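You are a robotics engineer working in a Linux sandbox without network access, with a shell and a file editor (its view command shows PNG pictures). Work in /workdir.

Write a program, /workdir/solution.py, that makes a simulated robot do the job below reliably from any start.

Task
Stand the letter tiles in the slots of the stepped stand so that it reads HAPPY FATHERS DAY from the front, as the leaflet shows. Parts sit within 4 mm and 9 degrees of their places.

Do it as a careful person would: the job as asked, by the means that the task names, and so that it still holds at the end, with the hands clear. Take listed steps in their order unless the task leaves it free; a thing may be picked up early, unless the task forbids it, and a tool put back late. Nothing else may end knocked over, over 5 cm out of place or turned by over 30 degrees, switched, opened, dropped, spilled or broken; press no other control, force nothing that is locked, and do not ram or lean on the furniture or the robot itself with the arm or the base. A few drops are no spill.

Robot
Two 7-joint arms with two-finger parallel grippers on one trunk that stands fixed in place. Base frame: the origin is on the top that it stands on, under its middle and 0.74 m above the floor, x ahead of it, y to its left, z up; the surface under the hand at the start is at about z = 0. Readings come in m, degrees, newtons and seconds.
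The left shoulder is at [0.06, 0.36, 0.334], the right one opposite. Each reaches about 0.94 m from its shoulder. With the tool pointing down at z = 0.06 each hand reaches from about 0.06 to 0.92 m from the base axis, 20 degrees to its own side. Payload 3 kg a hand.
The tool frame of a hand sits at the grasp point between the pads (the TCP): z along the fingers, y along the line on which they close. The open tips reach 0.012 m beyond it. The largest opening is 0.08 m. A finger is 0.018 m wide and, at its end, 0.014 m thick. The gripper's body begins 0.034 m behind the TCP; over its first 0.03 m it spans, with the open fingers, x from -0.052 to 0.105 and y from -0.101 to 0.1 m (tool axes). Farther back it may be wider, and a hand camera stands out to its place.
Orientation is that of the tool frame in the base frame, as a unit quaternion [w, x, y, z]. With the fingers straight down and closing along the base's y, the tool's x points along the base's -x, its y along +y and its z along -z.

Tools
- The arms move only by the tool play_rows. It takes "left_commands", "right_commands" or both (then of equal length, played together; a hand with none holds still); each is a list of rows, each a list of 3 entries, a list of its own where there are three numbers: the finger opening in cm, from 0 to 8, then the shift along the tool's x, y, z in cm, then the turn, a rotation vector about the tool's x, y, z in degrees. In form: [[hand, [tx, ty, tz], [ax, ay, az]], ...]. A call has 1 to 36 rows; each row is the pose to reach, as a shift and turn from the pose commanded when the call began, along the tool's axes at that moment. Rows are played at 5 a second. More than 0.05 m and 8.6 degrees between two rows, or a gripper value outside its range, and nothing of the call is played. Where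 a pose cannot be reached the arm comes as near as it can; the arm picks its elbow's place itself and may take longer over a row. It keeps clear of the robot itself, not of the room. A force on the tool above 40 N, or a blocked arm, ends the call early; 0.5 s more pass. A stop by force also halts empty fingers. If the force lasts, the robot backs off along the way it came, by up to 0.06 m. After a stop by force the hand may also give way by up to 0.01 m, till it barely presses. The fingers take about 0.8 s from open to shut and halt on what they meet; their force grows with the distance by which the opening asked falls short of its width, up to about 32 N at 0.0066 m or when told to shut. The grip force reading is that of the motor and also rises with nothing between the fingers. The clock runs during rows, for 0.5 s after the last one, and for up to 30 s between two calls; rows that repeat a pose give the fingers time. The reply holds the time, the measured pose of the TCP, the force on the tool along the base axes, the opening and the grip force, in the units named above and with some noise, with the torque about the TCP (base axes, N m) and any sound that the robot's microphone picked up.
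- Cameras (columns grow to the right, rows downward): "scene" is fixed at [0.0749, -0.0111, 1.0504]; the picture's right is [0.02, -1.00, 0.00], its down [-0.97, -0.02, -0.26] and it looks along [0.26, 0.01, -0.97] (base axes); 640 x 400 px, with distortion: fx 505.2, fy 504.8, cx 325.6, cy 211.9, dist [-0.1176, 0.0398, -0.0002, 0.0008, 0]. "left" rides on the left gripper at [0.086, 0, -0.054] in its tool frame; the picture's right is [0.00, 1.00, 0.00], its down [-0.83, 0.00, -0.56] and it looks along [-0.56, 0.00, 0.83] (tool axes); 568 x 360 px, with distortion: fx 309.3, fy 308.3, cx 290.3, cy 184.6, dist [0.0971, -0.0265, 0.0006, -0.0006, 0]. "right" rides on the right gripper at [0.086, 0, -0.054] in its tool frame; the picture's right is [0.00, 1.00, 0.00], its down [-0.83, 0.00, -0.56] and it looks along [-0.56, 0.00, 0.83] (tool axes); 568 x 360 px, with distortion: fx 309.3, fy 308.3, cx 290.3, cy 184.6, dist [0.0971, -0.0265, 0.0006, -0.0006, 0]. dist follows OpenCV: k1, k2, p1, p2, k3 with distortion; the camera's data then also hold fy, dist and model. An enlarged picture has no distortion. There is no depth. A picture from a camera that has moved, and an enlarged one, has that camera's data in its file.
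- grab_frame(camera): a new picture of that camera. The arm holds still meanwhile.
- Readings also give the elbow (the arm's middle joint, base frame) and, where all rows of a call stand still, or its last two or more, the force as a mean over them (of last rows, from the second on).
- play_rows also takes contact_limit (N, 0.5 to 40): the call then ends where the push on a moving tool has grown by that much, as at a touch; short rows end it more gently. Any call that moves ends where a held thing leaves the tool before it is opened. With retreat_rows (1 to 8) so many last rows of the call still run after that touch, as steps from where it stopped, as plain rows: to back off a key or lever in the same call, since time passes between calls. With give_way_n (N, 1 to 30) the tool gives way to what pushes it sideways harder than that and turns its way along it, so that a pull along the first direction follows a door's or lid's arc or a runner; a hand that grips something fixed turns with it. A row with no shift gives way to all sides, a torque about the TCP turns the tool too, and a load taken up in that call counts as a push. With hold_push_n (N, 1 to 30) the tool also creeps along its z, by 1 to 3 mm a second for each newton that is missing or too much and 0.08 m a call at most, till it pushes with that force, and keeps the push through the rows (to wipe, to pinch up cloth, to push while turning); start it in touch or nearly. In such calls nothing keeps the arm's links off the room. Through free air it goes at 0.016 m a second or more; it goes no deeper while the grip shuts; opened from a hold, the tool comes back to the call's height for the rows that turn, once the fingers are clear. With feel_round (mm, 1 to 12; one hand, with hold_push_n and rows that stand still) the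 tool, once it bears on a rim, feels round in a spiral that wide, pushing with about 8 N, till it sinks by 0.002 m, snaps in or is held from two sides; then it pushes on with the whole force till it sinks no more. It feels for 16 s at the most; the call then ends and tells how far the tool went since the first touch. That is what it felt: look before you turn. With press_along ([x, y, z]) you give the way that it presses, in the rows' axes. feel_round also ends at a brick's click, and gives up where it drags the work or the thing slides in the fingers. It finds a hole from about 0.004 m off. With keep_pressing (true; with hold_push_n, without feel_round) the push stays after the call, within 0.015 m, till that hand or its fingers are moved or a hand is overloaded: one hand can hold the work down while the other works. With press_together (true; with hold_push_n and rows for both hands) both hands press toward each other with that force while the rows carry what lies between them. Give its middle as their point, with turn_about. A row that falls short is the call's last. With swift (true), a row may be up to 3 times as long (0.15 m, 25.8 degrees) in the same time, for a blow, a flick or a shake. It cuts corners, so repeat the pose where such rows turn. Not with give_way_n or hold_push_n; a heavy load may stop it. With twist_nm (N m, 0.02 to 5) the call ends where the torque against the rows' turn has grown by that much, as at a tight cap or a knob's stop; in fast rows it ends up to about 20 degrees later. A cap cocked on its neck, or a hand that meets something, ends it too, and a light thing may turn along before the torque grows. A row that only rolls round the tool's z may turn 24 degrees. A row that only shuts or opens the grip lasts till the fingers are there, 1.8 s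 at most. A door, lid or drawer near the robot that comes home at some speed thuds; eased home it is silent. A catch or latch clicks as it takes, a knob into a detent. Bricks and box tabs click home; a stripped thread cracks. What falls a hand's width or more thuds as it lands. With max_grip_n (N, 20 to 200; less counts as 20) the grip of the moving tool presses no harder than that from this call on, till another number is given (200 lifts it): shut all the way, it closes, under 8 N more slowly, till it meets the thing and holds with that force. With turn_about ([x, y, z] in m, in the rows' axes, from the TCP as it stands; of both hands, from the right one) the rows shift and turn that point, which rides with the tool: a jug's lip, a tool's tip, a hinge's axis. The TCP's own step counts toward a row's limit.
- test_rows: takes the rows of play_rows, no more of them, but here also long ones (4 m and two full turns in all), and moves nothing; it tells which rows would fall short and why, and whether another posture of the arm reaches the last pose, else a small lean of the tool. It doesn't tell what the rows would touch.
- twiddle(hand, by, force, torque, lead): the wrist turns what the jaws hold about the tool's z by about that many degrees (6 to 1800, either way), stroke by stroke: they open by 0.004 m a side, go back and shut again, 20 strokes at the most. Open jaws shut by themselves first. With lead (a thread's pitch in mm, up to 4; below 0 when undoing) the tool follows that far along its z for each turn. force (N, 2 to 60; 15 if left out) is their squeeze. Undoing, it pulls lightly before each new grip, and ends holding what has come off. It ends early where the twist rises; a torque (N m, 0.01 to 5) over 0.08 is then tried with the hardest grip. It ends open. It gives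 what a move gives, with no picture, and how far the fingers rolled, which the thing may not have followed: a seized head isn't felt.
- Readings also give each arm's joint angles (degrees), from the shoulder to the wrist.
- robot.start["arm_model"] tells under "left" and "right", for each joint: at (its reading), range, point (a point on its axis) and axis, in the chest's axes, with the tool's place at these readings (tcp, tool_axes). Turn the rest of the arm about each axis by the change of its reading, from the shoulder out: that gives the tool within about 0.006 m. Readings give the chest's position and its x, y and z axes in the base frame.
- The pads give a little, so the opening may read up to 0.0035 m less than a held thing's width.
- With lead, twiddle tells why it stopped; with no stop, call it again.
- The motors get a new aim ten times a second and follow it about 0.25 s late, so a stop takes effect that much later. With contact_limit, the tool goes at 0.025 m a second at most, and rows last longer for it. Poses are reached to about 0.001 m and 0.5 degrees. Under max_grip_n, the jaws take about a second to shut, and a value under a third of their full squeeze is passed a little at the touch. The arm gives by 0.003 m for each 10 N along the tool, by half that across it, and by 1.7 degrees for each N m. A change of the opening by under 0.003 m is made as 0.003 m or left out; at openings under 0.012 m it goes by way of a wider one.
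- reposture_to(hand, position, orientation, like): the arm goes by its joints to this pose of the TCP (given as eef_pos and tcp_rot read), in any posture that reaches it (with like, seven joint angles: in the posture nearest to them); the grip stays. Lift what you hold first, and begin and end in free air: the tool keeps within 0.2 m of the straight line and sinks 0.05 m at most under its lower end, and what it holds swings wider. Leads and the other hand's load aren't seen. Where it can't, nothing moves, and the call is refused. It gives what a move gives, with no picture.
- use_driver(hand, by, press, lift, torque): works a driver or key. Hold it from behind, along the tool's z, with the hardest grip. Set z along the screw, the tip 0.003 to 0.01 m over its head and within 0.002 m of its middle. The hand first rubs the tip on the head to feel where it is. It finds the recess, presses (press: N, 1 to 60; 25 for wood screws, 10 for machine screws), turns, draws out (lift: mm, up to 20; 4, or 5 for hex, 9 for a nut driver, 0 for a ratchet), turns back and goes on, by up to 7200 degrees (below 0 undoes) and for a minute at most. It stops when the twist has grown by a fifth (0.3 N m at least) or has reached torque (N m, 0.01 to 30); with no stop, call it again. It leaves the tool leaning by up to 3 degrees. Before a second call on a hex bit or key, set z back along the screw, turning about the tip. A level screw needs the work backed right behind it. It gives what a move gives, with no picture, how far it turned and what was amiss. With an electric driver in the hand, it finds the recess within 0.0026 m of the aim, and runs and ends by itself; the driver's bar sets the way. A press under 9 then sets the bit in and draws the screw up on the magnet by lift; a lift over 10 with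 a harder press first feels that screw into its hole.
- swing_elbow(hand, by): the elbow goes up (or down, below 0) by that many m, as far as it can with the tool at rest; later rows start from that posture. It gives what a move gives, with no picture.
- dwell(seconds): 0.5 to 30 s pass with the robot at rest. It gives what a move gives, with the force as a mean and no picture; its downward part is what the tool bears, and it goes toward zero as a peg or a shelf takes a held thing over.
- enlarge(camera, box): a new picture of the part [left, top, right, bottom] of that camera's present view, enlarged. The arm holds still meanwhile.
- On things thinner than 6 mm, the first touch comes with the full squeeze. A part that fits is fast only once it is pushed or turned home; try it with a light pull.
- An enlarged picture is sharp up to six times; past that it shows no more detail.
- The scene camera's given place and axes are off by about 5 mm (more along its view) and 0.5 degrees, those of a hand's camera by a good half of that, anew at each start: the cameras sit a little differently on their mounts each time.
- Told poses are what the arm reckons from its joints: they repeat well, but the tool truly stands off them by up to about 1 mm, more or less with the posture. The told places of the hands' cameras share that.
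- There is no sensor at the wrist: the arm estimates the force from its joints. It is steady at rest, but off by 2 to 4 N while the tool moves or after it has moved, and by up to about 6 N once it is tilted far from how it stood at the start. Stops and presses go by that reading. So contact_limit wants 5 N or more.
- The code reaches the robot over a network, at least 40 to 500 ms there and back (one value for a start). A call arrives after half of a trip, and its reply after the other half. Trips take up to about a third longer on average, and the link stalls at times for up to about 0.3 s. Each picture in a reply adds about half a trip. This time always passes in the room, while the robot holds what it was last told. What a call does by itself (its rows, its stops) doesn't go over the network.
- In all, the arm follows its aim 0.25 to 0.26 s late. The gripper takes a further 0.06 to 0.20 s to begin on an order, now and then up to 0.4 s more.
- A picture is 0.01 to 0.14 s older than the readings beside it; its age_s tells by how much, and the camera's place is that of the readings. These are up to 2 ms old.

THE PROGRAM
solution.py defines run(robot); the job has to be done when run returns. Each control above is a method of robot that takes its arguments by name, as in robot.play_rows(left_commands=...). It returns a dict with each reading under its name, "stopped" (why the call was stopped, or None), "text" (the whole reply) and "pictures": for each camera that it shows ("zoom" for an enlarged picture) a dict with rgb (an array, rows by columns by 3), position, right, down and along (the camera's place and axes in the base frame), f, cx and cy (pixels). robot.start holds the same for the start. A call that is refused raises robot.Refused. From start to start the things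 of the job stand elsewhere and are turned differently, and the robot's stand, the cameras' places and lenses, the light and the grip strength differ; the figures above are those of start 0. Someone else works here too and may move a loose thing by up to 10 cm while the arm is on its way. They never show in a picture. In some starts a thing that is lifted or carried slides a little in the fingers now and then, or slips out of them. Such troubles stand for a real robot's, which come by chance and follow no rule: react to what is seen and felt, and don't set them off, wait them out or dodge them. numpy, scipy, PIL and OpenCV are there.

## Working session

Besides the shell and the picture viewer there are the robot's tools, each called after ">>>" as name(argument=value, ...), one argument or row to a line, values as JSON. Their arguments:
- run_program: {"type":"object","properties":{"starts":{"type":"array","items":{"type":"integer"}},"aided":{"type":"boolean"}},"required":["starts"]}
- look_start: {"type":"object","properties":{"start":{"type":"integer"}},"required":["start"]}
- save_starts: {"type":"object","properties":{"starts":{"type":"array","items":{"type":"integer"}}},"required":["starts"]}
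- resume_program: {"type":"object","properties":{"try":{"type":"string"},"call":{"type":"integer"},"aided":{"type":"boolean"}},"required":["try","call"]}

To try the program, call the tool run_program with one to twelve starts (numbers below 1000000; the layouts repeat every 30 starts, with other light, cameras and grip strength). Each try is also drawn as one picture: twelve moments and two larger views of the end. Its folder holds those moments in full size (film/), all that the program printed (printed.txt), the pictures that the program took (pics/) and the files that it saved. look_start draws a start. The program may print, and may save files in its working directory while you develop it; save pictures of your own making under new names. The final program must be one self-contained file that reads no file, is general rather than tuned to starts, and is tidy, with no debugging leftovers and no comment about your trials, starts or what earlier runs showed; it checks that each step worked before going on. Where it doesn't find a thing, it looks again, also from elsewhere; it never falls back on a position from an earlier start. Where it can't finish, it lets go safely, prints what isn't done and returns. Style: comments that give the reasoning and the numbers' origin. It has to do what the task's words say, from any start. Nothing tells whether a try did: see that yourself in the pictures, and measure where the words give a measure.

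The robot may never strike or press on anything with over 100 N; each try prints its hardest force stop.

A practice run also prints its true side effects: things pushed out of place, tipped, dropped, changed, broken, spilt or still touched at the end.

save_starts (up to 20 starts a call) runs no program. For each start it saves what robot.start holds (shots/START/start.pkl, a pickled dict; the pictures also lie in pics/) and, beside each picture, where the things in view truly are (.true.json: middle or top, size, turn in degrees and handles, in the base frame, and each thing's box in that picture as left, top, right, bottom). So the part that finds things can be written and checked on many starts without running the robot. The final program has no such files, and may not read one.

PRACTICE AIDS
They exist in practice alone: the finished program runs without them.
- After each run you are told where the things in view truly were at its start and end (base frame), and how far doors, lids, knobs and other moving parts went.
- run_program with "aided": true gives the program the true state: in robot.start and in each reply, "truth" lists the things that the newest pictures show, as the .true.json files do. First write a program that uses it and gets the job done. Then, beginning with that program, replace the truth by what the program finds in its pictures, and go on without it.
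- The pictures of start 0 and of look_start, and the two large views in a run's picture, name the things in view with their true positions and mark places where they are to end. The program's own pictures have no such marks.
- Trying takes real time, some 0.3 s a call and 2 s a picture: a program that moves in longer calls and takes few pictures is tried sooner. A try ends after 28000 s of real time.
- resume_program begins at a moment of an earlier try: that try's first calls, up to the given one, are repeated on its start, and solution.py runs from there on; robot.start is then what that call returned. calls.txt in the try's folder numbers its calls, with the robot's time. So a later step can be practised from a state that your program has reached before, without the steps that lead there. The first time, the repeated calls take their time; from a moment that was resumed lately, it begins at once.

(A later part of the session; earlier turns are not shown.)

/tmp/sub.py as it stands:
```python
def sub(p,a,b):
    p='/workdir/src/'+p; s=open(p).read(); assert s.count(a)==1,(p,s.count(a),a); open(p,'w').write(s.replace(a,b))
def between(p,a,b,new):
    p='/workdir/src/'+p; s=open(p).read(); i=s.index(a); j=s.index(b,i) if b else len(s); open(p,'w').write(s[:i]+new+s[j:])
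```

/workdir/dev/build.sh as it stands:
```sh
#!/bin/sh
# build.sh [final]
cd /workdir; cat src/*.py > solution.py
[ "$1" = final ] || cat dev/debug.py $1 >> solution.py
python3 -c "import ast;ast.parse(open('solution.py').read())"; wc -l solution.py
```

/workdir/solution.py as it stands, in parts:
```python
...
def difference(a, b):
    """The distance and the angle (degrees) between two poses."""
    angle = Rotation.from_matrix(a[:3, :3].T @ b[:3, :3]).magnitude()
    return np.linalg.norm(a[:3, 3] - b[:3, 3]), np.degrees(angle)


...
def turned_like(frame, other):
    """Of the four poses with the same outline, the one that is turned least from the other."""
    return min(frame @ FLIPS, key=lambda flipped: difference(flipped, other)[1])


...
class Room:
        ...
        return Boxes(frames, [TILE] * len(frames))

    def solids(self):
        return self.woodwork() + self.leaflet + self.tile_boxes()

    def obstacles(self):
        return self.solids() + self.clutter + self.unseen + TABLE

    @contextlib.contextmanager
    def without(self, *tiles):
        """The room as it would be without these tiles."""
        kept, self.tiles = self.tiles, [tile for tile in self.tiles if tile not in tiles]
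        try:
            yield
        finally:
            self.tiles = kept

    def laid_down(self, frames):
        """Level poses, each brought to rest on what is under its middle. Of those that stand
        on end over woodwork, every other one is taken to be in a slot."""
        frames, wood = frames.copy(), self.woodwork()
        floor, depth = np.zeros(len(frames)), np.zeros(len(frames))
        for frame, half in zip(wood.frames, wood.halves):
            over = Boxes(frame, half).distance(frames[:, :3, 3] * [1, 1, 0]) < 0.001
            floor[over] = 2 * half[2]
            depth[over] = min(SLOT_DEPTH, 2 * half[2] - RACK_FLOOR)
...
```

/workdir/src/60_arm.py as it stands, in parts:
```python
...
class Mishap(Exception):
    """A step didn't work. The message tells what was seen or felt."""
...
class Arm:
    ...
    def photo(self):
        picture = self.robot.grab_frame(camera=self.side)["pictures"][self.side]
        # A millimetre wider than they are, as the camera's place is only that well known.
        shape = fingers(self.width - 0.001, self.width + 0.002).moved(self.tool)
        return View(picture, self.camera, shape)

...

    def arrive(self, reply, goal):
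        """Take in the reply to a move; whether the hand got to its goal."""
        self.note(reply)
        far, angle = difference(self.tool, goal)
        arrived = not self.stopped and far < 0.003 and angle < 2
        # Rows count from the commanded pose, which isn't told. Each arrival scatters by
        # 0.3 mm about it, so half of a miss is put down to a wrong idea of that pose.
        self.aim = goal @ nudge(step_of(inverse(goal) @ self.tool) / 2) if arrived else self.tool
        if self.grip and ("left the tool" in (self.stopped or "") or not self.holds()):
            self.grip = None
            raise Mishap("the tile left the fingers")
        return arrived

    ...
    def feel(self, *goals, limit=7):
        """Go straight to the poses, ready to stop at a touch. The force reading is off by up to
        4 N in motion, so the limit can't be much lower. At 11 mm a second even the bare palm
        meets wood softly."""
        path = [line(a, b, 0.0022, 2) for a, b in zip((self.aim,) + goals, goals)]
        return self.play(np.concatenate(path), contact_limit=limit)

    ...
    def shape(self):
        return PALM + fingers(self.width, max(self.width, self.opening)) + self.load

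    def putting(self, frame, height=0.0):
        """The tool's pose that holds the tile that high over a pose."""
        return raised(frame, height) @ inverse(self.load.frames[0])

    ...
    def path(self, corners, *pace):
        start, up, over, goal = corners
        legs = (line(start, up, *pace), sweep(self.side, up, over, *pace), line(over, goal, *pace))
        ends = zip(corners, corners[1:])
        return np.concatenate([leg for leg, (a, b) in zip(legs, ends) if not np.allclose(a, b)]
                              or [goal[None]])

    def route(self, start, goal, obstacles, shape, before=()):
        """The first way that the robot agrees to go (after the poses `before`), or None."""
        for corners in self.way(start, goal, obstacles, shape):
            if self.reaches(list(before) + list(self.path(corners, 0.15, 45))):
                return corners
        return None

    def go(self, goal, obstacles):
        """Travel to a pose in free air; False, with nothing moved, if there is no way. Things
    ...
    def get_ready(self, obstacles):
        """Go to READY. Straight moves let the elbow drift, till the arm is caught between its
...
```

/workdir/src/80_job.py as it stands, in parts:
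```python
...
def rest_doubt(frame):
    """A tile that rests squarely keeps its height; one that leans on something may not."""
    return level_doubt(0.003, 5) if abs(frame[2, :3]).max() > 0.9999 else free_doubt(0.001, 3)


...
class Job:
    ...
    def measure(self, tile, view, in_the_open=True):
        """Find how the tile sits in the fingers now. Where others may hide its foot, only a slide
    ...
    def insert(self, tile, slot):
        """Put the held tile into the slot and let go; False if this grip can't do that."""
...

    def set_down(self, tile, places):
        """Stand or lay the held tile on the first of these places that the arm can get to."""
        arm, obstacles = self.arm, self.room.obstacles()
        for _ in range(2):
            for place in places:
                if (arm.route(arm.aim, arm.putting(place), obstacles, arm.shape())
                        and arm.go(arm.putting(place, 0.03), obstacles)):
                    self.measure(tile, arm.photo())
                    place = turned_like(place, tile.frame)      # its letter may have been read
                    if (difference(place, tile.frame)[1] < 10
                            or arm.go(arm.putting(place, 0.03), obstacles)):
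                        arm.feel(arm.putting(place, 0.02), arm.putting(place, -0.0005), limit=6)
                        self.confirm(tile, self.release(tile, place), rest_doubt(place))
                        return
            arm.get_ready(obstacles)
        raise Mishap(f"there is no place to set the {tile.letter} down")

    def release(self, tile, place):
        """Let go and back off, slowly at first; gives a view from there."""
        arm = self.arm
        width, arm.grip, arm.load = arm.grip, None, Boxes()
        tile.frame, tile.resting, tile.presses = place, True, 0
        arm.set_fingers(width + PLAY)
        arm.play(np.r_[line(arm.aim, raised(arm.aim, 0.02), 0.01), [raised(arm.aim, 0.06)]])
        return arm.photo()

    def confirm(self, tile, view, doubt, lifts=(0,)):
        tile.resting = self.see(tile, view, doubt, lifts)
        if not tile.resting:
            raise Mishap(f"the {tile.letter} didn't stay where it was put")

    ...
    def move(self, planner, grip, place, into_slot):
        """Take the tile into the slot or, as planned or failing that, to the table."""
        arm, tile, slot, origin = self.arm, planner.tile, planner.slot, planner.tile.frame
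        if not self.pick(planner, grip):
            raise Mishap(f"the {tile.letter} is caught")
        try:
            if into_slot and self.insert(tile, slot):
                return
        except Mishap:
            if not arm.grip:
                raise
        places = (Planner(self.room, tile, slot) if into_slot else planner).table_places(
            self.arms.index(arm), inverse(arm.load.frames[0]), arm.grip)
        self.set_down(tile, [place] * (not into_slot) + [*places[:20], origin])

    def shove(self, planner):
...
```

```bash
cd /workdir && for s in 0 8 53 24; do echo == $s; grep -h "DROP\|MISHAP\|REFUSED\|SHORT\|FOUND\|CHOOSE\|CLUTTER\|SHOVE\|MAKE_WAY" runs/039_start$s/log.txt | cut -c1-150 | sed 's/  */ /g' | head -60; done
```

```text
== 0
 70 CHOOSE (0, 3) P [421. 312. 27.] z[ 0. 0. 10.] y[10. 0. 0.] read left x lean 10 front g313 slot
 110 DROP [421. 311. 60.] z[ -2. -0. -10.] y[-0. 10. 0.]
 112 MISHAP the tile left the fingers
 156 FOUND P [421. 311. 27.] z[-0. -0. 10.] y[10. 0. 0.] True err [ 1. 0. -0.] tilt 0/0
 181 CHOOSE (0, 3) P [421. 311. 27.] z[-0. -0. 10.] y[10. 0. 0.] read right x lean 10 front g311 slot
 238 CHOOSE (1, 0) F [ 251. -208. 27.] z[ 0. 0. 10.] y[10. -0. 0.] left x lean 10 front g311 slot
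 274 DROP [373. 522. 60.] z[ -0. -0. -10.] y[ 1. 10. -0.]
 275 MISHAP the tile left the fingers
 342 CLUTTER 35
 342 FOUND F [389. 524. 11.] z[ 9. -3. 0.] y[-1. -3. -9.] True err [ 1. -0. 0.] tilt 90/90
 342 CHOOSE none (1, 0) [389. 524. 11.] z[ 9. -3. 0.] y[-1. -3. -9.]
 342 MAKE_WAY None
 404 SHOVE True [324. 551. 11.] z[ 9. -3. 0.] y[-1. -3. -9.]
 475 CLUTTER 34
 475 FOUND F [382. 528. 10.] z[ 9. -4. 0.] y[-1. -3. -9.] True err [ 0. 0. -0.] tilt 89/90
 475 CHOOSE none (1, 0) [382. 528. 10.] z[ 9. -4. 0.] y[-1. -3. -9.]
 475 MAKE_WAY None
 542 SHOVE True [318. 555. 10.] z[ 9. -4. 0.] y[-1. -3. -9.]
 605 CLUTTER 33
 605 FOUND F [383. 529. 6.] z[ 9. -3. 0.] y[ 0. -0. -10.] True err [ 1. 0. -0.] tilt 89/90
 605 CHOOSE none (1, 0) [383. 529. 6.] z[ 9. -3. 0.] y[ 0. -0. -10.]
 605 MAKE_WAY None
 677 SHOVE True [318. 556. 6.] z[ 9. -3. 0.] y[ 0. -0. -10.]
 743 CLUTTER 39
 743 FOUND F [319. 557. 5.] z[ 9. -3. -0.] y[ -0. -0. -10.] True err [ 1. 1. -1.] tilt 90/90
 753 CHOOSE (1, 2) T [ 335. -239. 27.] z[ 0. 0. 10.] y[10. 0. 0.] read left x lean 10 front g313 slot
 771 DROP [ 336. -239. 61.] z[ -2. -0. -10.] y[-0. 10. -0.]
 772 MISHAP the tile left the fingers
 810 FOUND T [ 336. -239. 27.] z[-0. -0. 10.] y[10. 0. 0.] True err [ 1. 0. -0.] tilt 0/0
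 840 CHOOSE (1, 2) T [ 336. -239. 27.] z[-0. -0. 10.] y[10. 0. 0.] read left x lean 10 blind g333 slot
 881 CHOOSE (1, 6) S [ 251. -332. 27.] z[ 0. 0. 10.] y[10. -0. 0.] left x lean 0 blind g331 slot
 902 DROP [ 251. -332. 59.] z[ -0. -0. -10.] y[ -0. -10. 0.]
 903 MISHAP the tile left the fingers
 952 FOUND S [ 250. -332. 27.] z[-0. 0. 10.] y[10. -0. 0.] False err [ 0. 0. -0.] tilt 0/0
 979 CHOOSE (1, 6) S [ 250. -332. 27.] z[-0. 0. 10.] y[10. -0. 0.] left x lean 0 blind g331 slot
 1030 CHOOSE (1, 0) F [319. 557. 5.] z[ 9. -3. -0.] y[ -0. -0. -10.] read left z lean 10 front g984 [520. 312. 4.] z[-5. -9. 0.] y[ -0. -0. -1
 1099 CHOOSE (1, 0) F [520. 312. 4.] z[-5. -9. 0.] y[ -0. -0. -10.] read left x lean 45 front g52 slot
 1141 MISHAP the tile left the fingers
 1190 FOUND F [409. 56. 40.] z[-7. 1. 7.] y[-7. 1. -7.] True err [ 1. 0. -1.] tilt 43/42
 1225 CHOOSE (1, 0) F [409. 56. 40.] z[-7. 1. 7.] y[-7. 1. -7.] read right x lean 13 front g65 slot
== 8
 84 CHOOSE (0, 0) H [335. 330. 27.] z[ 0. 0. 10.] y[10. -0. 0.] read left x lean 30 front g321 slot
 144 DROP [361. 520. 60.] z[ 0. 0. -10.] y[-8. 6. 0.]
 146 MISHAP the tile left the fingers
 223 CLUTTER 30
 223 FOUND H [352. 511. 4.] z[-6. -8. 0.] y[ 0. 0. 10.] False err [ 0. 0. -2.] tilt 90/90
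 223 CHOOSE none (0, 0) [352. 511. 4.] z[-6. -8. 0.] y[ 0. 0. 10.]
 223 MAKE_WAY None
 290 SHOVE True [376. 501. 4.] z[-6. -8. 0.] y[ 0. 0. 10.]
 363 CLUTTER 18
 363 FOUND H [375. 501. 4.] z[-6. -8. 0.] y[ 0. 0. 10.] False err [ 1. -1. -2.] tilt 90/90
 363 CHOOSE none (0, 0) [375. 501. 4.] z[-6. -8. 0.] y[ 0. 0. 10.]
 363 MAKE_WAY None
 416 SHOVE True [363. 506. 4.] z[-6. -8. 0.] y[ 0. 0. 10.]
 497 CLUTTER 23
 497 FOUND H [364. 505. 6.] z[-6. -8. 0.] y[ 0. 0. 10.] False err [ 0. -1. 0.] tilt 88/90
 522 CHOOSE (0, 0) H [364. 505. 6.] z[-6. -8. 0.] y[ 0. 0. 10.] left x lean 8 blind g139 [ 480. -257. 4.] z[ 5. -9. 0.] y[-0. 0. 10.]
 534 MISHAP the H needs another grip
 536 CHOOSE (0, 4) Y [ 421. -250. 27.] z[ 0. 0. 10.] y[10. -0. 0.] read left x lean 0 front g309 slot
 579 DROP [338. 554. 60.] z[ -0. -0. -10.] y[-2. 10. -0.]
 581 MISHAP the tile left the fingers
 647 CLUTTER 41
 647 FOUND Y [339. 554. 22.] z[-0. -0. 10.] y[10. 2. 0.] True err [ 0. -0. -2.] tilt 0/0
 676 CHOOSE (0, 4) Y [339. 554. 22.] z[-0. -0. 10.] y[10. 2. 0.] read left x lean 0 front g309 slot
 717 CHOOSE (0, 1) A [250. 392. 27.] z[ 0. 0. 10.] y[10. -0. 0.] left x lean 45 front g325 slot
 758 DROP [366. 540. 60.] z[ -0. -0. -10.] y[-10. 2. 0.]
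 759 MISHAP the tile left the fingers
 833 CLUTTER 45
 833 FOUND A [336. 558. 4.] z[-4. -9. 0.] y[ -0. -0. -10.] True err [ 1. -1. -2.] tilt 90/90
 833 CHOOSE none (0, 1) [336. 558. 4.] z[-4. -9. 0.] y[ -0. -0. -10.]
 833 MAKE_WAY None
 897 SHOVE True [341. 570. 4.] z[-4. -9. 0.] y[ -0. -0. -10.]
 972 CLUTTER 51
 972 FOUND A [341. 570. 5.] z[-4. -9. 0.] y[ 0. -0. -10.] True err [ 1. -0. -1.] tilt 89/90
 1001 CHOOSE (0, 1) A [341. 570. 5.] z[-4. -9. 0.] y[ 0. -0. -10.] read left z lean 1 front g969 [180. -37. 4.] z[ -0. -10. 0.] y[ -0. -0. 
 1032 MISHAP the arm stopped on its way
 1151 FOUND A [194. 89. 3.] z[ 6. -8. -0.] y[ 0. 0. -10.] True err [ 0. -0. -1.] tilt 91/90
 1190 CHOOSE (0, 1) A [194. 89. 3.] z[ 6. -8. -0.] y[ 0. 0. -10.] read right z lean 10 front g981 [180. -37. 4.] z[ 9. -5. 0.] y[ 0. -0. -
 1246 CHOOSE (1, 4) E [ 421. -188. 27.] z[ 0. 0. 10.] y[10. 0. 0.] read left x lean 0 front g309 slot
 1286 DROP [367. 561. 61.] z[ -0. 0. -10.] y[-5. 9. 0.]
 1287 MISHAP the tile left the fingers
 1368 CLUTTER 39
 1368 FOUND E [387. 594. 6.] z[5. 9. 0.] y[ 0. 0. -10.] True err [-1. -0. -0.] tilt 89/90
 1368 CHOOSE none (1, 4) [387. 594. 6.] z[5. 9. 0.] y[ 0. 0. -10.]
 1368 MAKE_WAY None
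 1429 SHOVE True [375. 594. 6.] z[5. 9. 0.] y[ 0. 0. -10.]
 1512 CLUTTER 34
 1512 FOUND E [377. 593. 4.] z[5. 9. 0.] y[ 0. 0. -10.] True err [ 1. -1. -2.] tilt 90/90
 1512 CHOOSE none (1, 4) [377. 593. 4.] z[5. 9. 0.] y[ 0. 0. -10.]
 1512 MAKE_WAY None
 1584 SHOVE True [345. 562. 4.] z[5. 9. 0.] y[ 0. 0. -10.]
 1664 CLUTTER 51
 1664 FOUND E [345. 563. 6.] z[ 5. 9. -0.] y[ 0. -0. -10.] True err [ 0. 0. -0.] tilt 91/90
 1664 CHOOSE none (1, 4) [345. 563. 6.] z[ 5. 9. -0.] y[ 0. -0. -10.]
 1664 MAKE_WAY None
 1731 SHOVE True [341. 552. 6.] z[ 5. 9. -0.] y[ 0. -0. -10.]
 1826 CLUTTER 47
 1826 FOUND E [341. 553. 5.] z[ 5. 9. -0.] y[ 0. -0. -10.] True err [ 1. -1. -1.] tilt 90/90
 1826 CHOOSE none (0, 0) [364. 505. 6.] z[-7. -8. -0.] y[-0. -0. 10.]
 1826 MAKE_WAY None
 1892 SHOVE True [332. 473. 6.] z[-7. -8. -0.] y[-0. -0. 10.]
== 53
 68 CHOOSE (0, 1) A [ 285. -250. 27.] z[ 0. 0. 10.] y[10. -0. 0.] read left x lean 20 front g317 slot
 108 DROP [ 287. -252. 62.] z[-3. 0. -9.] y[ 0. 10. -0.]
 109 MISHAP the tile left the fingers
 146 FOUND A [ 285. -251. 27.] z[-0. 0. 10.] y[10. -0. 0.] True err [0. 0. 0.] tilt 0/0
 170 CHOOSE (0, 1) A [ 285. -251. 27.] z[-0. 0. 10.] y[10. -0. 0.] read left x lean 20 blind g337 slot
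 204 CHOOSE (0, 3) P [371. 361. 27.] z[ 0. 0. 10.] y[10. -0. 0.] read left x lean 30 front g321 slot
 226 DROP [371. 360. 62.] z[-5. -0. -9.] y[-0. 10. -0.]
 227 MISHAP the tile left the fingers
 278 FOUND P [370. 360. 27.] z[-0. -0. 10.] y[10. 0. 0.] False err [-0. -1. -0.] tilt 0/0
 300 CHOOSE (0, 3) P [370. 360. 27.] z[-0. -0. 10.] y[10. 0. 0.] right x lean 0 front g309 slot
 339 CHOOSE (1, 0) F [ 200. -157. 27.] z[ 0. 0. 10.] y[10. 0. 0.] left x lean 20 front g316 slot
 354 DROP [ 201. -157. 68.] z[-3. 0. -9.] y[ 0. 10. 0.]
 356 MISHAP the tile left the fingers
 402 FOUND F [ 200. -157. 27.] z[ 0. 0. 10.] y[10. -0. 0.] True err [ 0. 0. -0.] tilt 0/0
 425 CHOOSE (1, 0) F [ 200. -157. 27.] z[ 0. 0. 10.] y[10. -0. 0.] read left x lean 10 blind g335 [ 440. -118. 22.] z[ 0. 0. 10.] y[9. 5. 0.]
 486 CHOOSE (1, 0) F [ 440. -118. 22.] z[ 0. 0. 10.] y[9. 5. 0.] read right x lean 0 front g309 slot
 528 CHOOSE (1, 6) S [ 200. -281. 27.] z[ 0. 0. 10.] y[10. -0. 0.] left x lean 10 blind g333 slot
 549 DROP [ 202. -281. 60.] z[ -2. -0. -10.] y[ -0. -10. 0.]
 550 MISHAP the tile left the fingers
 605 FOUND S [ 195. -282. 27.] z[-3. -0. 10.] y[10. 0. 3.] False err [ 0. 1. -0.] tilt 17/17
 626 CHOOSE (1, 6) S [ 195. -282. 27.] z[-3. -0. 10.] y[10. 0. 3.] left x lean 13 blind g263 [ 440. -218. 22.] z[ 0. 0. 10.] y[-10. 0. 0
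 686 CHOOSE (1, 6) S [ 439. -219. 22.] z[ 0. 0. 10.] y[-10. -0. 0.] left x lean 0 front g309 slot
== 24
 71 CHOOSE (0, 0) H [333. 331. 27.] z[ 0. 0. 10.] y[10. -0. 0.] read left x lean 30 front g321 slot
 129 DROP [370. 551. 60.] z[ 0. 0. -10.] y[9. 5. 0.]
 130 MISHAP the tile left the fingers
 203 CLUTTER 41
 203 FOUND H [355. 564. 12.] z[-2. 9. -3.] y[-1. 3. 10.] False err [-1. -0. -0.] tilt 107/107
 203 CHOOSE none (0, 0) [355. 564. 12.] z[-2. 9. -3.] y[-1. 3. 10.]
 203 MAKE_WAY None
 263 SHOVE True [344. 559. 12.] z[-2. 9. -3.] y[-1. 3. 10.]
 331 CLUTTER 41
 331 FOUND H [346. 560. 12.] z[-2. 10. -3.] y[-1. 3. 10.] False err [-1. -0. 1.] tilt 105/106
 331 CHOOSE none (0, 0) [346. 560. 12.] z[-2. 10. -3.] y[-1. 3. 10.]
 331 MAKE_WAY None
 391 SHOVE True [323. 550. 12.] z[-2. 10. -3.] y[-1. 3. 10.]
 459 CLUTTER 40
 459 FOUND H [345. 559. 11.] z[-2. 10. -0.] y[-4. -1. 9.] False err [-0. -1. 0.] tilt 90/90
 459 CHOOSE none (0, 0) [345. 559. 11.] z[-2. 10. -0.] y[-4. -1. 9.]
 459 MAKE_WAY None
 522 SHOVE True [334. 555. 11.] z[-2. 10. -0.] y[-4. -1. 9.]
 591 CLUTTER 42
 591 FOUND H [344. 559. 11.] z[-1. 10. -0.] y[-3. -0. 9.] False err [-0. -0. -0.] tilt 90/90
 603 CHOOSE (0, 1) A [333. 269. 27.] z[ 0. 0. 10.] y[10. 0. 0.] read left x lean 30 front g321 slot
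 635 DROP [337. 559. 59.] z[ 0. 0. -10.] y[ 2. 10. 0.]
 636 MISHAP the tile left the fingers
 702 CLUTTER 43
 702 FOUND A [321. 551. 13.] z[-7. 7. -2.] y[-3. 0. 10.] False err [-1. 0. -0.] tilt 100/100
 729 CHOOSE (0, 1) A [321. 551. 13.] z[-7. 7. -2.] y[-3. 0. 10.] left z lean 14 blind g1195 [260. -76. 4.] z[-5. 9. 0.] y[ 0. -0. 10.]
 804 CHOOSE (0, 1) A [259. -75. 4.] z[-5. 9. 0.] y[ 0. -0. 10.] right x lean 30 blind g167 [260. -76. 22.] z[ 0. 0. 10.] y[-5. 9. 0.]
 839 SHORT far as the arm can: row 20 (row 20: joint 1 at its end (1 is at the shoulder); short by 0.002 m and 6.0 degrees) right joints allow a 
 839 MISHAP the arm stopped on its way
 922 FOUND A [274. -85. 4.] z[ 8. 6. -0.] y[ 0. 0. 10.] False err [-0. 1. 0.] tilt 90/90
 955 CHOOSE (0, 1) A [274. -85. 4.] z[ 8. 6. -0.] y[ 0. 0. 10.] left x lean 10 blind g211 [260. -76. 4.] z[-5. 9. 0.] y[ 0. -0. 10.]
 1004 CHOOSE (1, 4) E [ 419. -189. 27.] z[ 0. 0. 10.] y[10. 0. 0.] read left x lean 0 front g308 slot
 1048 MISHAP the arm stopped on its way
 1110 CLUTTER 40
 1110 FOUND E [351. 541. 32.] z[-1. -1. 10.] y[ 2. -10. -0.] True err [-1. -0. -1.] tilt 5/5
 1138 CHOOSE (1, 4) E [351. 541. 32.] z[-1. -1. 10.] y[ 2. -10. -0.] read left y lean 5 blind g752 [ 480. -256. 22.] z[ 0. 0. 10.] y[5. 9. 0.]
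 1214 CHOOSE (1, 4) E [ 479. -255. 22.] z[ 0. 0. 10.] y[5. 9. 0.] read right x lean 0 front g309 slot
 1260 CHOOSE (1, 6) S [ 249. -282. 27.] z[ 0. 0. 10.] y[10. -0. 0.] left x lean 10 front g313 slot
 1300 DROP [323. 578. 60.] z[ -0. 0. -10.] y[-7. 7. 0.]
 1301 MISHAP the tile left the fingers
 1370 CLUTTER 48
 1370 FOUND S [309. 557. 11.] z[6. 8. 3.] y[-2. -2. 10.] False err [-1. 0. -1.] tilt 74/107
 1370 CHOOSE none (1, 6) [309. 557. 11.] z[6. 8. 3.] y[-2. -2. 10.]
 1370 MAKE_WAY None
 1438 SHOVE True [239. 557. 11.] z[6. 8. 3.] y[-2. -2. 10.]
 1870 MISHAP the S isn't to be seen
 2154 FOUND S [454. -56. 16.] z[-0. 10. -0.] y[10. 0. -0.] False err [ 83. -59. -45.] tilt 90/0
 2154 CHOOSE none (1, 6) [454. -56. 16.] z[-0. 10. -0.] y[10. 0. -0.]
 2154 MAKE_WAY None
 2154 SHOVE False [454. -56. 16.] z[-0. 10. -0.] y[10. 0. -0.]
 2238 FOUND S [455. -59. 22.] z[ 0. 0. 10.] y[10. 0. 0.] False err [ 84. -62. -39.] tilt 0/0
 2265 CHOOSE (0, 0) H [344. 559. 11.] z[-1. 10. -0.] y[-3. -0. 9.] left z lean 10 blind g1179 [ 480. -256. 4.] z[ 0. -10. 0.] y[ 0. 0. 10.]
 2277 MISHAP the H isn't where it was
 2349 CLUTTER 42
 2349 FOUND H [343. 558. 4.] z[-1. 10. 0.] y[-0. 0. 10.] False err [ 1. -1. -2.] tilt 90/90
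 2385 CHOOSE (0, 0) H [343. 558. 4.] z[-1. 10. 0.] y[-0. 0. 10.] left z lean 0 blind g1167 [ 480. -256. 4.] z[ 0. -10. 0.] y[ 0. 0. 10.]
 2465 CHOOSE (0, 0) H [ 480. -256. 4.] z[ -0. -10. 0.] y[ 0. 0. 10.] right x lean 30 blind g167 [ 480. -256. 22.] z[ 0. 0. 10.] y[ -0. -10.
 2536 CHOOSE (0, 0) H [ 480. -256. 22.] z[ 0. 0. 10.] y[ -0. -10. 0.] right x lean 10 front g313 slot
 2575 CHOOSE (0, 1) A [260. -76. 4.] z[-5. 9. 0.] y[ 0. -0. 10.] right x lean 30 blind g167 [260. -76. 22.] z[ 0. 0. 10.] y[-5. 9. 0.]
 2680 CHOOSE (0, 1) A [259. -75. 22.] z[ 0. 0. 10.] y[-5. 9. 0.] left y lean 10 blind g830 slot
```

```bash
cd /workdir && awk '$1>=1001 && $1<=1075' runs/039_start8/log.txt | cut -c1-260 | sed 's/  */ /g' | head -14; echo ----; awk '($1>=804 && $1<=865) || ($1>=1030 && $1<=1062)' runs/039_start24/log.txt | cut -c1-300 | sed 's/  */ /g' | uniq -f1 | head -30
```

```text
 1001 ready left [43.9, -30.5, 1.9, 138.6, 0.9, 72.1, 45.1]
 1001 CRAMPED low 142 174 165 -> 162 extra 0.00 
 1001 CRAMPED low 168 189 154 -> 156 extra 0.28 load
 1001 CHOOSE (0, 1) A [341. 570. 5.] z[-4. -9. 0.] y[ 0. -0. -10.] read left z lean 1 front g969 [180. -37. 4.] z[ -0. -10. 0.] y[ -0. -0. -10.]
 1001 CRAMPED low 142 174 165 -> 162 extra 0.00 
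 1014 tile v60 1.00 [ 0.6 -0.7 0. ] [-0.8 -0.3 -0.1]
 1026 CRAMPED low 168 189 154 -> 156 extra 0.28 load
 1026 CRAMPED low 168 189 154 -> 156 extra 0.27 load
 1032 play ended [ -31.7 128.5 -272.1] [-0.3 -0.4 5. ] [-1.9, 0.8, -0.7] [30.5, -50.8, 22.3, 146.7, 16.7, 82.2, 37.6]
 1032 MISHAP the arm stopped on its way
 1074 STOP changed by as much as was asked; the com None
 1074 play ended [ -0. -0.1 -21.8] [ 0.2 0.2 -0.1] [-0.7, -2.0, 0.4] [33.3, 12.9, 13.4, 165.1, -53.8, 3.8, 95.2]
----
 804 ready right [38.9, -30.7, 5.9, 138.5, 3.1, 72.3, 43.1]
 804 test: right hand would fall short: row 12, 13, 14, 15, 16 (row 12: joint 1 at its end (1 is at the shoulder); short by 0.003 m and 13.0 degrees; another posture of the arm reac
 804 test: right hand would fall short: row 14 (row 14: joint 1 at its end (1 is at the shoulder); short by 0.001 m and 30.0 degrees; another posture of the arm reaches the last pos
 804 CHOOSE (0, 1) A [259. -75. 4.] z[-5. 9. 0.] y[ 0. -0. 10.] right x lean 30 blind g167 [260. -76. 22.] z[ 0. 0. 10.] y[-5. 9. 0.]
 823 tile v51 0.96 [-0.5 0. -0.1] [0. 0.3 0. ]
 834 test: right hand would fall short: row 3, 4, 5, 6, 7 (row 3: joint 1 at its end (1 is at the shoulder); short by 0.002 m and 8.0 degrees; another posture of the arm reaches the
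 839 SHORT far as the arm can: row 20 (row 20: joint 1 at its end (1 is at the shoulder); short by 0.002 m and 6.0 degrees) right joints allow a turn about the tool's z of: [260.0, -110.0] chest position: [0.0001, -0.0001, 0.334] chest axes: [[1.0, -0.0001, 0.0], [0.000
 839 play ended [ 20.2 0.9 -10.3] [ 11.4 -12. -86.7] [-2.3, 1.1, -0.5] [162.8, -10.8, -90.5, 143.9, -41.4, 78.3, -107.2]
 839 MISHAP the arm stopped on its way
 1048 STOP changed by as much as was asked; the com None
 1048 play ended [ 0.2 -0.6 -7.1] [-0.2 0.3 0. ] [1.0, 1.9, 1.0] [54.6, -44.7, -104.9, 157.2, -81.3, 43.5, -57.5]
 1048 MISHAP the arm stopped on its way
 1050 STOP changed by as much as was asked; the com None
 1050 play ended [ 0.2 0.3 -11.6] [ 0.1 -0.1 0. ] [1.0, 0.7, 2.2] [56.1, -45.0, -106.9, 156.8, -82.8, 43.1, -56.6]
 1053 CRAMPED low 168 173 139 -> 161 extra 0.00 
 1057 ready left [38.5, -30.9, 6.2, 138.6, 3.3, 72.0, 42.8]
 1058 stand v62 1.00 [-0.3 -0.2 0. ] [0. 0. 0.2]
```

```bash
cd /workdir && cat > /tmp/e4.py <<'EOF'
import sys; sys.path.insert(0,'/tmp')
from sub import *
sub('60_arm.py','''    def arrive(self, reply, goal):''','''    @contextlib.contextmanager
    def holding_on(self):
        """Passes over a mishap that leaves the tile in the fingers, so another way can be tried."""
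        try:
            yield
        except Mishap:
            if not self.grip:
                raise

    def arrive(self, reply, goal):''')
sub('80_job.py','''        try:
            if into_slot and self.insert(tile, slot):
                return
        except Mishap:
            if not arm.grip:
                raise
''','''        with arm.holding_on():
            if into_slot and self.insert(tile, slot):
                return
''')
between('80_job.py','''    def set_down(self, tile, places):''','''    def release(self, tile, place):''','''    def set_down(self, tile, place):
        """Stand or lay the held tile at that pose; False if the arm can't get there."""
        arm, obstacles = self.arm, self.room.obstacles()
        if not (arm.route(arm.aim, arm.putting(place), obstacles, arm.shape())
                and arm.go(arm.putting(place, 0.03), obstacles)):
            return False
        self.measure(tile, arm.photo())
        place = turned_like(place, tile.frame)      # its letter may have been read
        if difference(place, tile.frame)[1] > 10:
            if not arm.go(arm.putting(place, 0.03), obstacles):
                return False
        arm.feel(arm.putting(place, 0.02), arm.putting(place, -0.0005), limit=6)
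        self.confirm(tile, self.release(tile, place), rest_doubt(place))
        return True

''')
sub('80_job.py','''        self.set_down(tile, [place] * (not into_slot) + [*places[:20], origin])
''','''        places = [place] * (not into_slot) + [*places[:20], origin]
        for _ in range(2):      # the second time from a good posture
            for place in places:
                with arm.holding_on():
                    if self.set_down(tile, place):
                        return
            arm.get_ready(self.room.obstacles())
        raise Mishap(f"there is no place to set the {tile.letter} down")
''')
EOF
cat /tmp/sub.py; python3 /tmp/e4.py && sh dev/build.sh final && awk 'length>100' src/*.py; sed -n '/def set_down/,/def shove/p' solution.py
```

```text
def sub(p,a,b):
    p='/workdir/src/'+p; s=open(p).read(); assert s.count(a)==1,(p,s.count(a),a); open(p,'w').write(s.replace(a,b))
def between(p,a,b,new):
    p='/workdir/src/'+p; s=open(p).read(); i=s.index(a); j=s.index(b,i) if b else len(s); open(p,'w').write(s[:i]+new+s[j:])
2009 solution.py
    def set_down(self, tile, place):
        """Stand or lay the held tile at that pose; False if the arm can't get there."""
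        arm, obstacles = self.arm, self.room.obstacles()
        if not (arm.route(arm.aim, arm.putting(place), obstacles, arm.shape())
                and arm.go(arm.putting(place, 0.03), obstacles)):
            return False
        self.measure(tile, arm.photo())
        place = turned_like(place, tile.frame)      # its letter may have been read
        if difference(place, tile.frame)[1] > 10:
            if not arm.go(arm.putting(place, 0.03), obstacles):
                return False
        arm.feel(arm.putting(place, 0.02), arm.putting(place, -0.0005), limit=6)
        self.confirm(tile, self.release(tile, place), rest_doubt(place))
        return True

    def release(self, tile, place):
        """Let go and back off, slowly at first; gives a view from there."""
        arm = self.arm
        width, arm.grip, arm.load = arm.grip, None, Boxes()
        tile.frame, tile.resting, tile.presses = place, True, 0
        arm.set_fingers(width + PLAY)
        arm.play(np.r_[line(arm.aim, raised(arm.aim, 0.02), 0.01), [raised(arm.aim, 0.06)]])
        return arm.photo()

    def confirm(self, tile, view, doubt, lifts=(0,)):
        tile.resting = self.see(tile, view, doubt, lifts)
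        if not tile.resting:
            raise Mishap(f"the {tile.letter} didn't stay where it was put")

    def withdraw(self, tile):
        """After a mishap: open the hand and rise. A tile that is still held is first lowered
        till it touches something."""
        arm = self.arm
        with contextlib.suppress(Mishap):
            if arm.grip:
                lowest = arm.shape().moved(arm.aim).corners()[:, 2].min()
                arm.feel(raised(arm.aim, -lowest), limit=6)
        if len(arm.load.frames):
            tile.frame = arm.tool @ arm.load.frames[0]
        arm.grip, arm.load = None, Boxes()
        if arm.opening == 0:
            arm.set_fingers(min(0.08, arm.width + PLAY))
        arm.rise()

    def move(self, planner, grip, place, into_slot):
        """Take the tile into the slot or, as planned or failing that, to the table."""
        arm, tile, slot, origin = self.arm, planner.tile, planner.slot, planner.tile.frame
        if not self.pick(planner, grip):
            raise Mishap(f"the {tile.letter} is caught")
        with arm.holding_on():
            if into_slot and self.insert(tile, slot):
                return
        places = (Planner(self.room, tile, slot) if into_slot else planner).table_places(
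            self.arms.index(arm), inverse(arm.load.frames[0]), arm.grip)
        places = [place] * (not into_slot) + [*places[:20], origin]
        for _ in range(2):      # the second time from a good posture
            for place in places:
                with arm.holding_on():
                    if self.set_down(tile, place):
                        return
            arm.get_ready(self.room.obstacles())
        raise Mishap(f"there is no place to set the {tile.letter} down")

    def shove(self, planner):
```

```bash
cd /workdir && cp solution.py dev/solution_final_d.py
sh dev/build.sh dev/x_drop.py
```

```text
2116 solution.py
```

>>> run_program(
  starts=[11,24,53,112],
  aided=true,
)

```text
start 11: the program ran to its end; ended at 2103 s after 1017 calls; force stops 0; side effects: none; picture: runs/040_start11/film.png
truly, at the start (base frame, m): letter stand middle [0.27, 0.034, 0.039], turned 18.0 degrees; letter tile middle [0.2, 0.268, 0.027], turned -90.0 degrees; letter tile middle [0.285, -0.251, 0.027], turned -90.0 degrees; letter tile middle [0.37, 0.361, 0.027], turned -90.0 degrees; letter tile middle [0.2, -0.22, 0.027], turned -90.0 degrees; letter tile middle [0.2, 0.33, 0.027], turned -90.0 degrees; letter tile middle [0.2, -0.158, 0.027], turned -90.0 degrees; letter tile middle [0.285, 0.268, 0.027], turned -90.0 degrees; letter tile middle [0.285, -0.189, 0.027], turned -90.0 degrees; letter tile middle [0.285, 0.33, 0.027], turned -90.0 degrees; letter tile middle [0.37, -0.189, 0.027], turned -90.0 degrees; letter tile middle [0.285, 0.392, 0.027], turned -90.0 degrees; letter tile middle [0.2, -0.282, 0.027], turned -90.0 degrees; letter tile middle [0.37, 0.299, 0.027], turned -90.0 degrees; letter tile middle [0.2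, 0.392, 0.027], turned -90.0 degrees; letter tile middle [0.37, -0.251, 0.027], turned -90.0 degrees
truly, at the end (base frame, m): letter stand middle [0.27, 0.034, 0.039], turned 18.0 degrees; letter tile middle [0.183, 0.045, 0.089], turned 18.0 degrees; letter tile middle [0.221, 0.057, 0.089], turned 18.0 degrees; letter tile middle [0.296, 0.082, 0.089], turned 19.0 degrees; letter tile middle [0.258, 0.07, 0.089], turned 19.0 degrees; letter tile middle [0.335, 0.095, 0.089], turned 18.0 degrees; letter tile middle [0.159, -0.011, 0.061], turned 18.0 degrees; letter tile middle [0.197, 0.001, 0.061], turned 18.0 degrees; letter tile middle [0.235, 0.014, 0.061], turned 19.0 degrees; letter tile middle [0.272, 0.026, 0.061], turned 18.0 degrees; letter tile middle [0.311, 0.039, 0.061], turned 18.0 degrees; letter tile middle [0.349, 0.051, 0.061], turned 18.0 degrees; letter tile middle [0.387, 0.064, 0.061], turned 18.0 degrees; letter tile middle [0.25, -0.03, 0.033], turned 18.0 degrees; letter tile middle [0.287, -0.018, 0.033], turned 19.0 degrees; letter tile middle [0.326, -0.005, 0.033], turned 18.0 degrees
HAPPY, letter 1: the tile left the fingers
FATHERS, letter 5: the tile left the fingers
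FATHERS, letter 2: the tile left the fingers
FATHERS, letter 6: the tile left the fingers
DAY, letter 1: the tile left the fingers
DAY, letter 2: the tile left the fingers
The stand reads HAPPY FATHERS DAY
clock 2103 cpu 354 pics 157

start 24: the program ran to its end; ended at 2152 s after 1323 calls; force stops 0; side effects: none; picture: runs/040_start24/film.png
truly, at the start (base frame, m): letter stand middle [0.378, 0.043, 0.039], turned -88.0 degrees; letter tile middle [0.25, 0.268, 0.027], turned -90.0 degrees; letter tile middle [0.335, -0.251, 0.027], turned -90.0 degrees; letter tile middle [0.42, 0.361, 0.027], turned -90.0 degrees; letter tile middle [0.25, -0.22, 0.027], turned -90.0 degrees; letter tile middle [0.25, 0.33, 0.027], turned -90.0 degrees; letter tile middle [0.25, -0.158, 0.027], turned -90.0 degrees; letter tile middle [0.335, 0.268, 0.027], turned -90.0 degrees; letter tile middle [0.335, -0.189, 0.027], turned -90.0 degrees; letter tile middle [0.335, 0.33, 0.027], turned -90.0 degrees; letter tile middle [0.42, -0.189, 0.027], turned -90.0 degrees; letter tile middle [0.335, 0.392, 0.027], turned -90.0 degrees; letter tile middle [0.25, -0.282, 0.027], turned -90.0 degrees; letter tile middle [0.42, 0.299, 0.027], turned -90.0 degrees; letter tile middle [0.25, 0.392, 0.027], turned -90.0 degrees; letter tile middle [0.42, -0.251, 0.027], turned -90.0 degrees
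truly, at the end (base frame, m): letter stand middle [0.379, 0.044, 0.039], turned -88.0 degrees; letter tile middle [0.414, 0.125, 0.089], turned -88.0 degrees; letter tile middle [0.368, 0.123, 0.061], turned -88.0 degrees; letter tile middle [0.416, 0.044, 0.089], turned -88.0 degrees; letter tile middle [0.418, 0.005, 0.089], turned -88.0 degrees; letter tile middle [0.419, -0.035, 0.089], turned -88.0 degrees; letter tile middle [0.367, 0.163, 0.061], turned -88.0 degrees; letter tile middle [0.325, 0.042, 0.033], turned -89.0 degrees; letter tile middle [0.369, 0.083, 0.061], turned -88.0 degrees; letter tile middle [0.37, 0.043, 0.061], turned -88.0 degrees; letter tile middle [0.372, 0.004, 0.061], turned -89.0 degrees; letter tile middle [0.373, -0.036, 0.061], turned -88.0 degrees; letter tile middle [0.374, -0.076, 0.061], turned -88.0 degrees; letter tile middle [0.323, 0.082, 0.033], turned -87.0 degrees; letter tile middle [0.415, 0.085, 0.089], turned -87.0 degrees; letter tile middle [0.326, 0.001, 0.033], turned -88.0 degrees
HAPPY, letter 1: the tile left the fingers
FATHERS, letter 1: the tile left the fingers
DAY, letter 3: the tile left the fingers
DAY, letter 2: the tile left the fingers
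The stand reads HAPPY FATHERS DAY
clock 2152 cpu 458 pics 175

start 53: the program ran to its end; ended at 3823 s after 2135 calls; force stops 1, the hardest at 40 N; side effects: none; picture: runs/040_start53/film.png
truly, at the start (base frame, m): letter stand middle [0.241, 0.05, 0.039], turned -104.0 degrees; letter tile middle [0.2, 0.268, 0.027], turned -90.0 degrees; letter tile middle [0.285, -0.251, 0.027], turned -90.0 degrees; letter tile middle [0.37, 0.361, 0.027], turned -90.0 degrees; letter tile middle [0.2, -0.22, 0.027], turned -90.0 degrees; letter tile middle [0.2, 0.33, 0.027], turned -90.0 degrees; letter tile middle [0.2, -0.158, 0.027], turned -90.0 degrees; letter tile middle [0.285, 0.268, 0.027], turned -90.0 degrees; letter tile middle [0.285, -0.189, 0.027], turned -90.0 degrees; letter tile middle [0.285, 0.33, 0.027], turned -90.0 degrees; letter tile middle [0.37, -0.189, 0.027], turned -90.0 degrees; letter tile middle [0.285, 0.392, 0.027], turned -90.0 degrees; letter tile middle [0.2, -0.282, 0.027], turned -90.0 degrees; letter tile middle [0.37, 0.299, 0.027], turned -90.0 degrees; letter tile middle [0.2, 0.392, 0.027], turned -90.0 degrees; letter tile middle [0.37, -0.251, 0.027], turned -90.0 degrees
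truly, at the end (base frame, m): letter stand middle [0.241, 0.05, 0.039], turned -104.0 degrees; letter tile middle [0.298, 0.118, 0.089], turned -104.0 degrees; letter tile middle [0.288, 0.079, 0.089], turned -104.0 degrees; letter tile middle [0.279, 0.04, 0.089], turned -104.0 degrees; letter tile middle [0.268, 0.001, 0.089], turned -104.0 degrees; letter tile middle [0.179, 0.024, 0.033], turned -104.0 degrees; letter tile middle [0.263, 0.168, 0.061], turned -104.0 degrees; letter tile middle [0.253, 0.129, 0.061], turned -104.0 degrees; letter tile middle [0.243, 0.09, 0.061], turned -104.0 degrees; letter tile middle [0.234, 0.051, 0.061], turned -104.0 degrees; letter tile middle [0.224, 0.012, 0.061], turned -104.0 degrees; letter tile middle [0.214, -0.026, 0.061], turned -104.0 degrees; letter tile middle [0.204, -0.065, 0.061], turned -105.0 degrees; letter tile middle [0.199, 0.102, 0.033], turned -104.0 degrees; letter tile middle [0.189, 0.062, 0.033], turned -105.0 degrees; letter tile middle [0.259, -0.038, 0.089], turned -104.0 degrees
HAPPY, letter 1: the tile left the fingers
HAPPY, letter 5: the tile left the fingers
HAPPY, letter 5: the tile left the fingers
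HAPPY, letter 2: the tile left the fingers
HAPPY, letter 2: the tile left the fingers
FATHERS, letter 4: the tile left the fingers
FATHERS, letter 4: the tile left the fingers
DAY, letter 3: the tile left the fingers
The stand reads HAPPY FATHERS DAY
clock 3823 cpu 643 pics 257

start 112: the program ran to its end; ended at 5233 s after 2340 calls; force stops 0; side effects: none; picture: runs/040_start112/film.png
truly, at the start (base frame, m): letter stand middle [0.343, 0.039, 0.039], turned 82.0 degrees; letter tile middle [0.2, 0.268, 0.027], turned -90.0 degrees; letter tile middle [0.285, -0.251, 0.027], turned -90.0 degrees; letter tile middle [0.37, 0.361, 0.027], turned -90.0 degrees; letter tile middle [0.2, -0.22, 0.027], turned -90.0 degrees; letter tile middle [0.2, 0.33, 0.027], turned -90.0 degrees; letter tile middle [0.2, -0.158, 0.027], turned -90.0 degrees; letter tile middle [0.285, 0.268, 0.027], turned -90.0 degrees; letter tile middle [0.285, -0.189, 0.027], turned -90.0 degrees; letter tile middle [0.285, 0.33, 0.027], turned -90.0 degrees; letter tile middle [0.37, -0.189, 0.027], turned -90.0 degrees; letter tile middle [0.285, 0.392, 0.027], turned -90.0 degrees; letter tile middle [0.2, -0.282, 0.027], turned -90.0 degrees; letter tile middle [0.37, 0.299, 0.027], turned -90.0 degrees; letter tile middle [0.2, 0.392, 0.027], turned -90.0 degrees; letter tile middle [0.37, -0.251, 0.027], turned -90.0 degrees
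truly, at the end (base frame, m): letter stand middle [0.343, 0.039, 0.039], turned 82.0 degrees; letter tile middle [0.294, -0.035, 0.089], turned 82.0 degrees; letter tile middle [0.339, -0.042, 0.061], turned 81.0 degrees; letter tile middle [0.311, 0.084, 0.089], turned 82.0 degrees; letter tile middle [0.306, 0.044, 0.089], turned 82.0 degrees; letter tile middle [0.403, 0.071, 0.033], turned 82.0 degrees; letter tile middle [0.334, -0.081, 0.061], turned 82.0 degrees; letter tile middle [0.299, 0.004, 0.089], turned 82.0 degrees; letter tile middle [0.345, -0.002, 0.061], turned 81.0 degrees; letter tile middle [0.351, 0.037, 0.061], turned 81.0 degrees; letter tile middle [0.356, 0.077, 0.061], turned 81.0 degrees; letter tile middle [0.362, 0.116, 0.061], turned 82.0 degrees; letter tile middle [0.368, 0.157, 0.061], turned 82.0 degrees; letter tile middle [0.39, -0.009, 0.033], turned 82.0 degrees; letter tile middle [0.397, 0.031, 0.033], turned 82.0 degrees; letter tile middle [0.317, 0.124, 0.089], turned 82.0 degrees
HAPPY, letter 4: the tile left the fingers
FATHERS, letter 3: the tile left the fingers
FATHERS, letter 3: the tile left the fingers
FATHERS, letter 3: the tile left the fingers
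FATHERS, letter 4: the tile left the fingers
DAY, letter 3: the tile left the fingers
DAY, letter 2: the A needs another grip
The stand reads HAPPY FATHERS DAY
clock 5233 cpu 980 pics 324
```

```bash
cd /workdir && n=$(grep -n "STOP" runs/040_start53/log.txt | grep -v "changed by as much\|left the tool\|sank" | head -1 | cut -d: -f1); grep "STOP" runs/040_start53/log.txt | grep -v "changed by as much" | cut -c1-120; sed -n "$((n-16)),$((n+12))p" runs/040_start53/log.txt | cut -c1-200 | sed 's/  */ /g'
```

```text
   533   STOP None thud
  1856   STOP the held thing left the tool; the comman thud
  2230   STOP the held thing left the tool; the comman None
  3030   STOP the held thing left the tool; the comman None
  3086   STOP passed its limit at 40 N (the readings a None
  3328   STOP the held thing left the tool; the comman thud
  3806   STOP it sank and bears again, or is held from None
 470 tile v40 0.87 [-1.7 0.1 -0.1] [ 1.7 -3.5 0.2]
 470 claim H (0, 0) True
 470 CHOOSE (0, 2) P [371. 361. 27.] z[ 0. 0. 10.] y[10. 0. 0.] read right x lean 0 front g309 slot
 479 tile v41 0.95 [-0. -0.4 0. ] [ 0. 0. -0.9]
 493 tile v42 1.00 [ 0. 0.3 -0.1] [-0.9 -0.2 0.1]
 493 stand v42 1.00 [-0.8 0.1 -0.2] [-0.1 0.1 0. ]
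 500 stand v43 0.90 [ 0.2 -0.1 0.1] [-0. 0.1 -0. ]
 500 tile v43 1.00 [0.1 0. 0.4] [ 0.1 -0. 0. ]
 502 release [-0.5 0.2 0.2] [0.4 0.1 0. ]
 504 stand v44 0.99 [-0.3 0.2 -0.1] [-0.1 0.1 0. ]
 504 tile v44 0.95 [-0.3 0.5 0.6] [2.6 0.1 0.1]
 504 claim P (0, 2) True
 509 ready right [43.9, -30.8, 1.8, 139.0, 1.0, 71.6, 45.1]
 509 CHOOSE (0, 4) Y [201. 330. 27.] z[ 0. 0. 10.] y[10. -0. 0.] right x lean 30 blind g341 slot
 520 tile v45 0.98 [ 0.1 -0.1 0. ] [0. 0. 2.4]
 532 DROP 5 19 [218. 233. 170.] z[-5. 0. -9.] y[ -1. -10. -0.]
 533 STOP None thud
 533 MISHAP the tile left the fingers
 540 stand v46 1.00 [-0.5 -0.6 0. ] [0. 0. 0.]
 559 match [47, 48] 0.85 [237. 226. 4.] z[ 0. 10. 0.] y[ 0. 0. -10.]
 559 match [47, 48] 0.97 [236. 230. 10.] z[0. 9. 4.] y[-0. 4. -9.]
 559 match [47, 48] 0.85 [237. 226. 4.] z[ 0. 10. 0.] y[ -0. -0. -10.]
 559 match [47, 48] 0.76 [236. 228. 18.] z[ -0. -10. 0.] y[ -0. -0. -10.]
 559 match [47, 48] 0.98 [236. 230. 10.] z[0. 9. 4.] y[-0. 4. -9.]
 559 match [47, 48] 0.80 [237. 226. 4.] z[ 0. 10. 0.] y[ -0. 0. -10.]
 559 match [47, 48] 0.78 [236. 228. 18.] z[-0. 10. 0.] y[ -0. 0. -10.]
 559 match [47, 48] 0.98 [236. 230. 10.] z[0. 9. 4.] y[-0. 4. -9.]
 559 match [47, 48] 0.80 [237. 226. 4.] z[ 0. 10. 0.] y[ -0. -0. -10.]
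 559 match [47, 48] 0.79 [236. 228. 18.] z[ -0. -10. 0.] y[ -0. -0. -10.]
```

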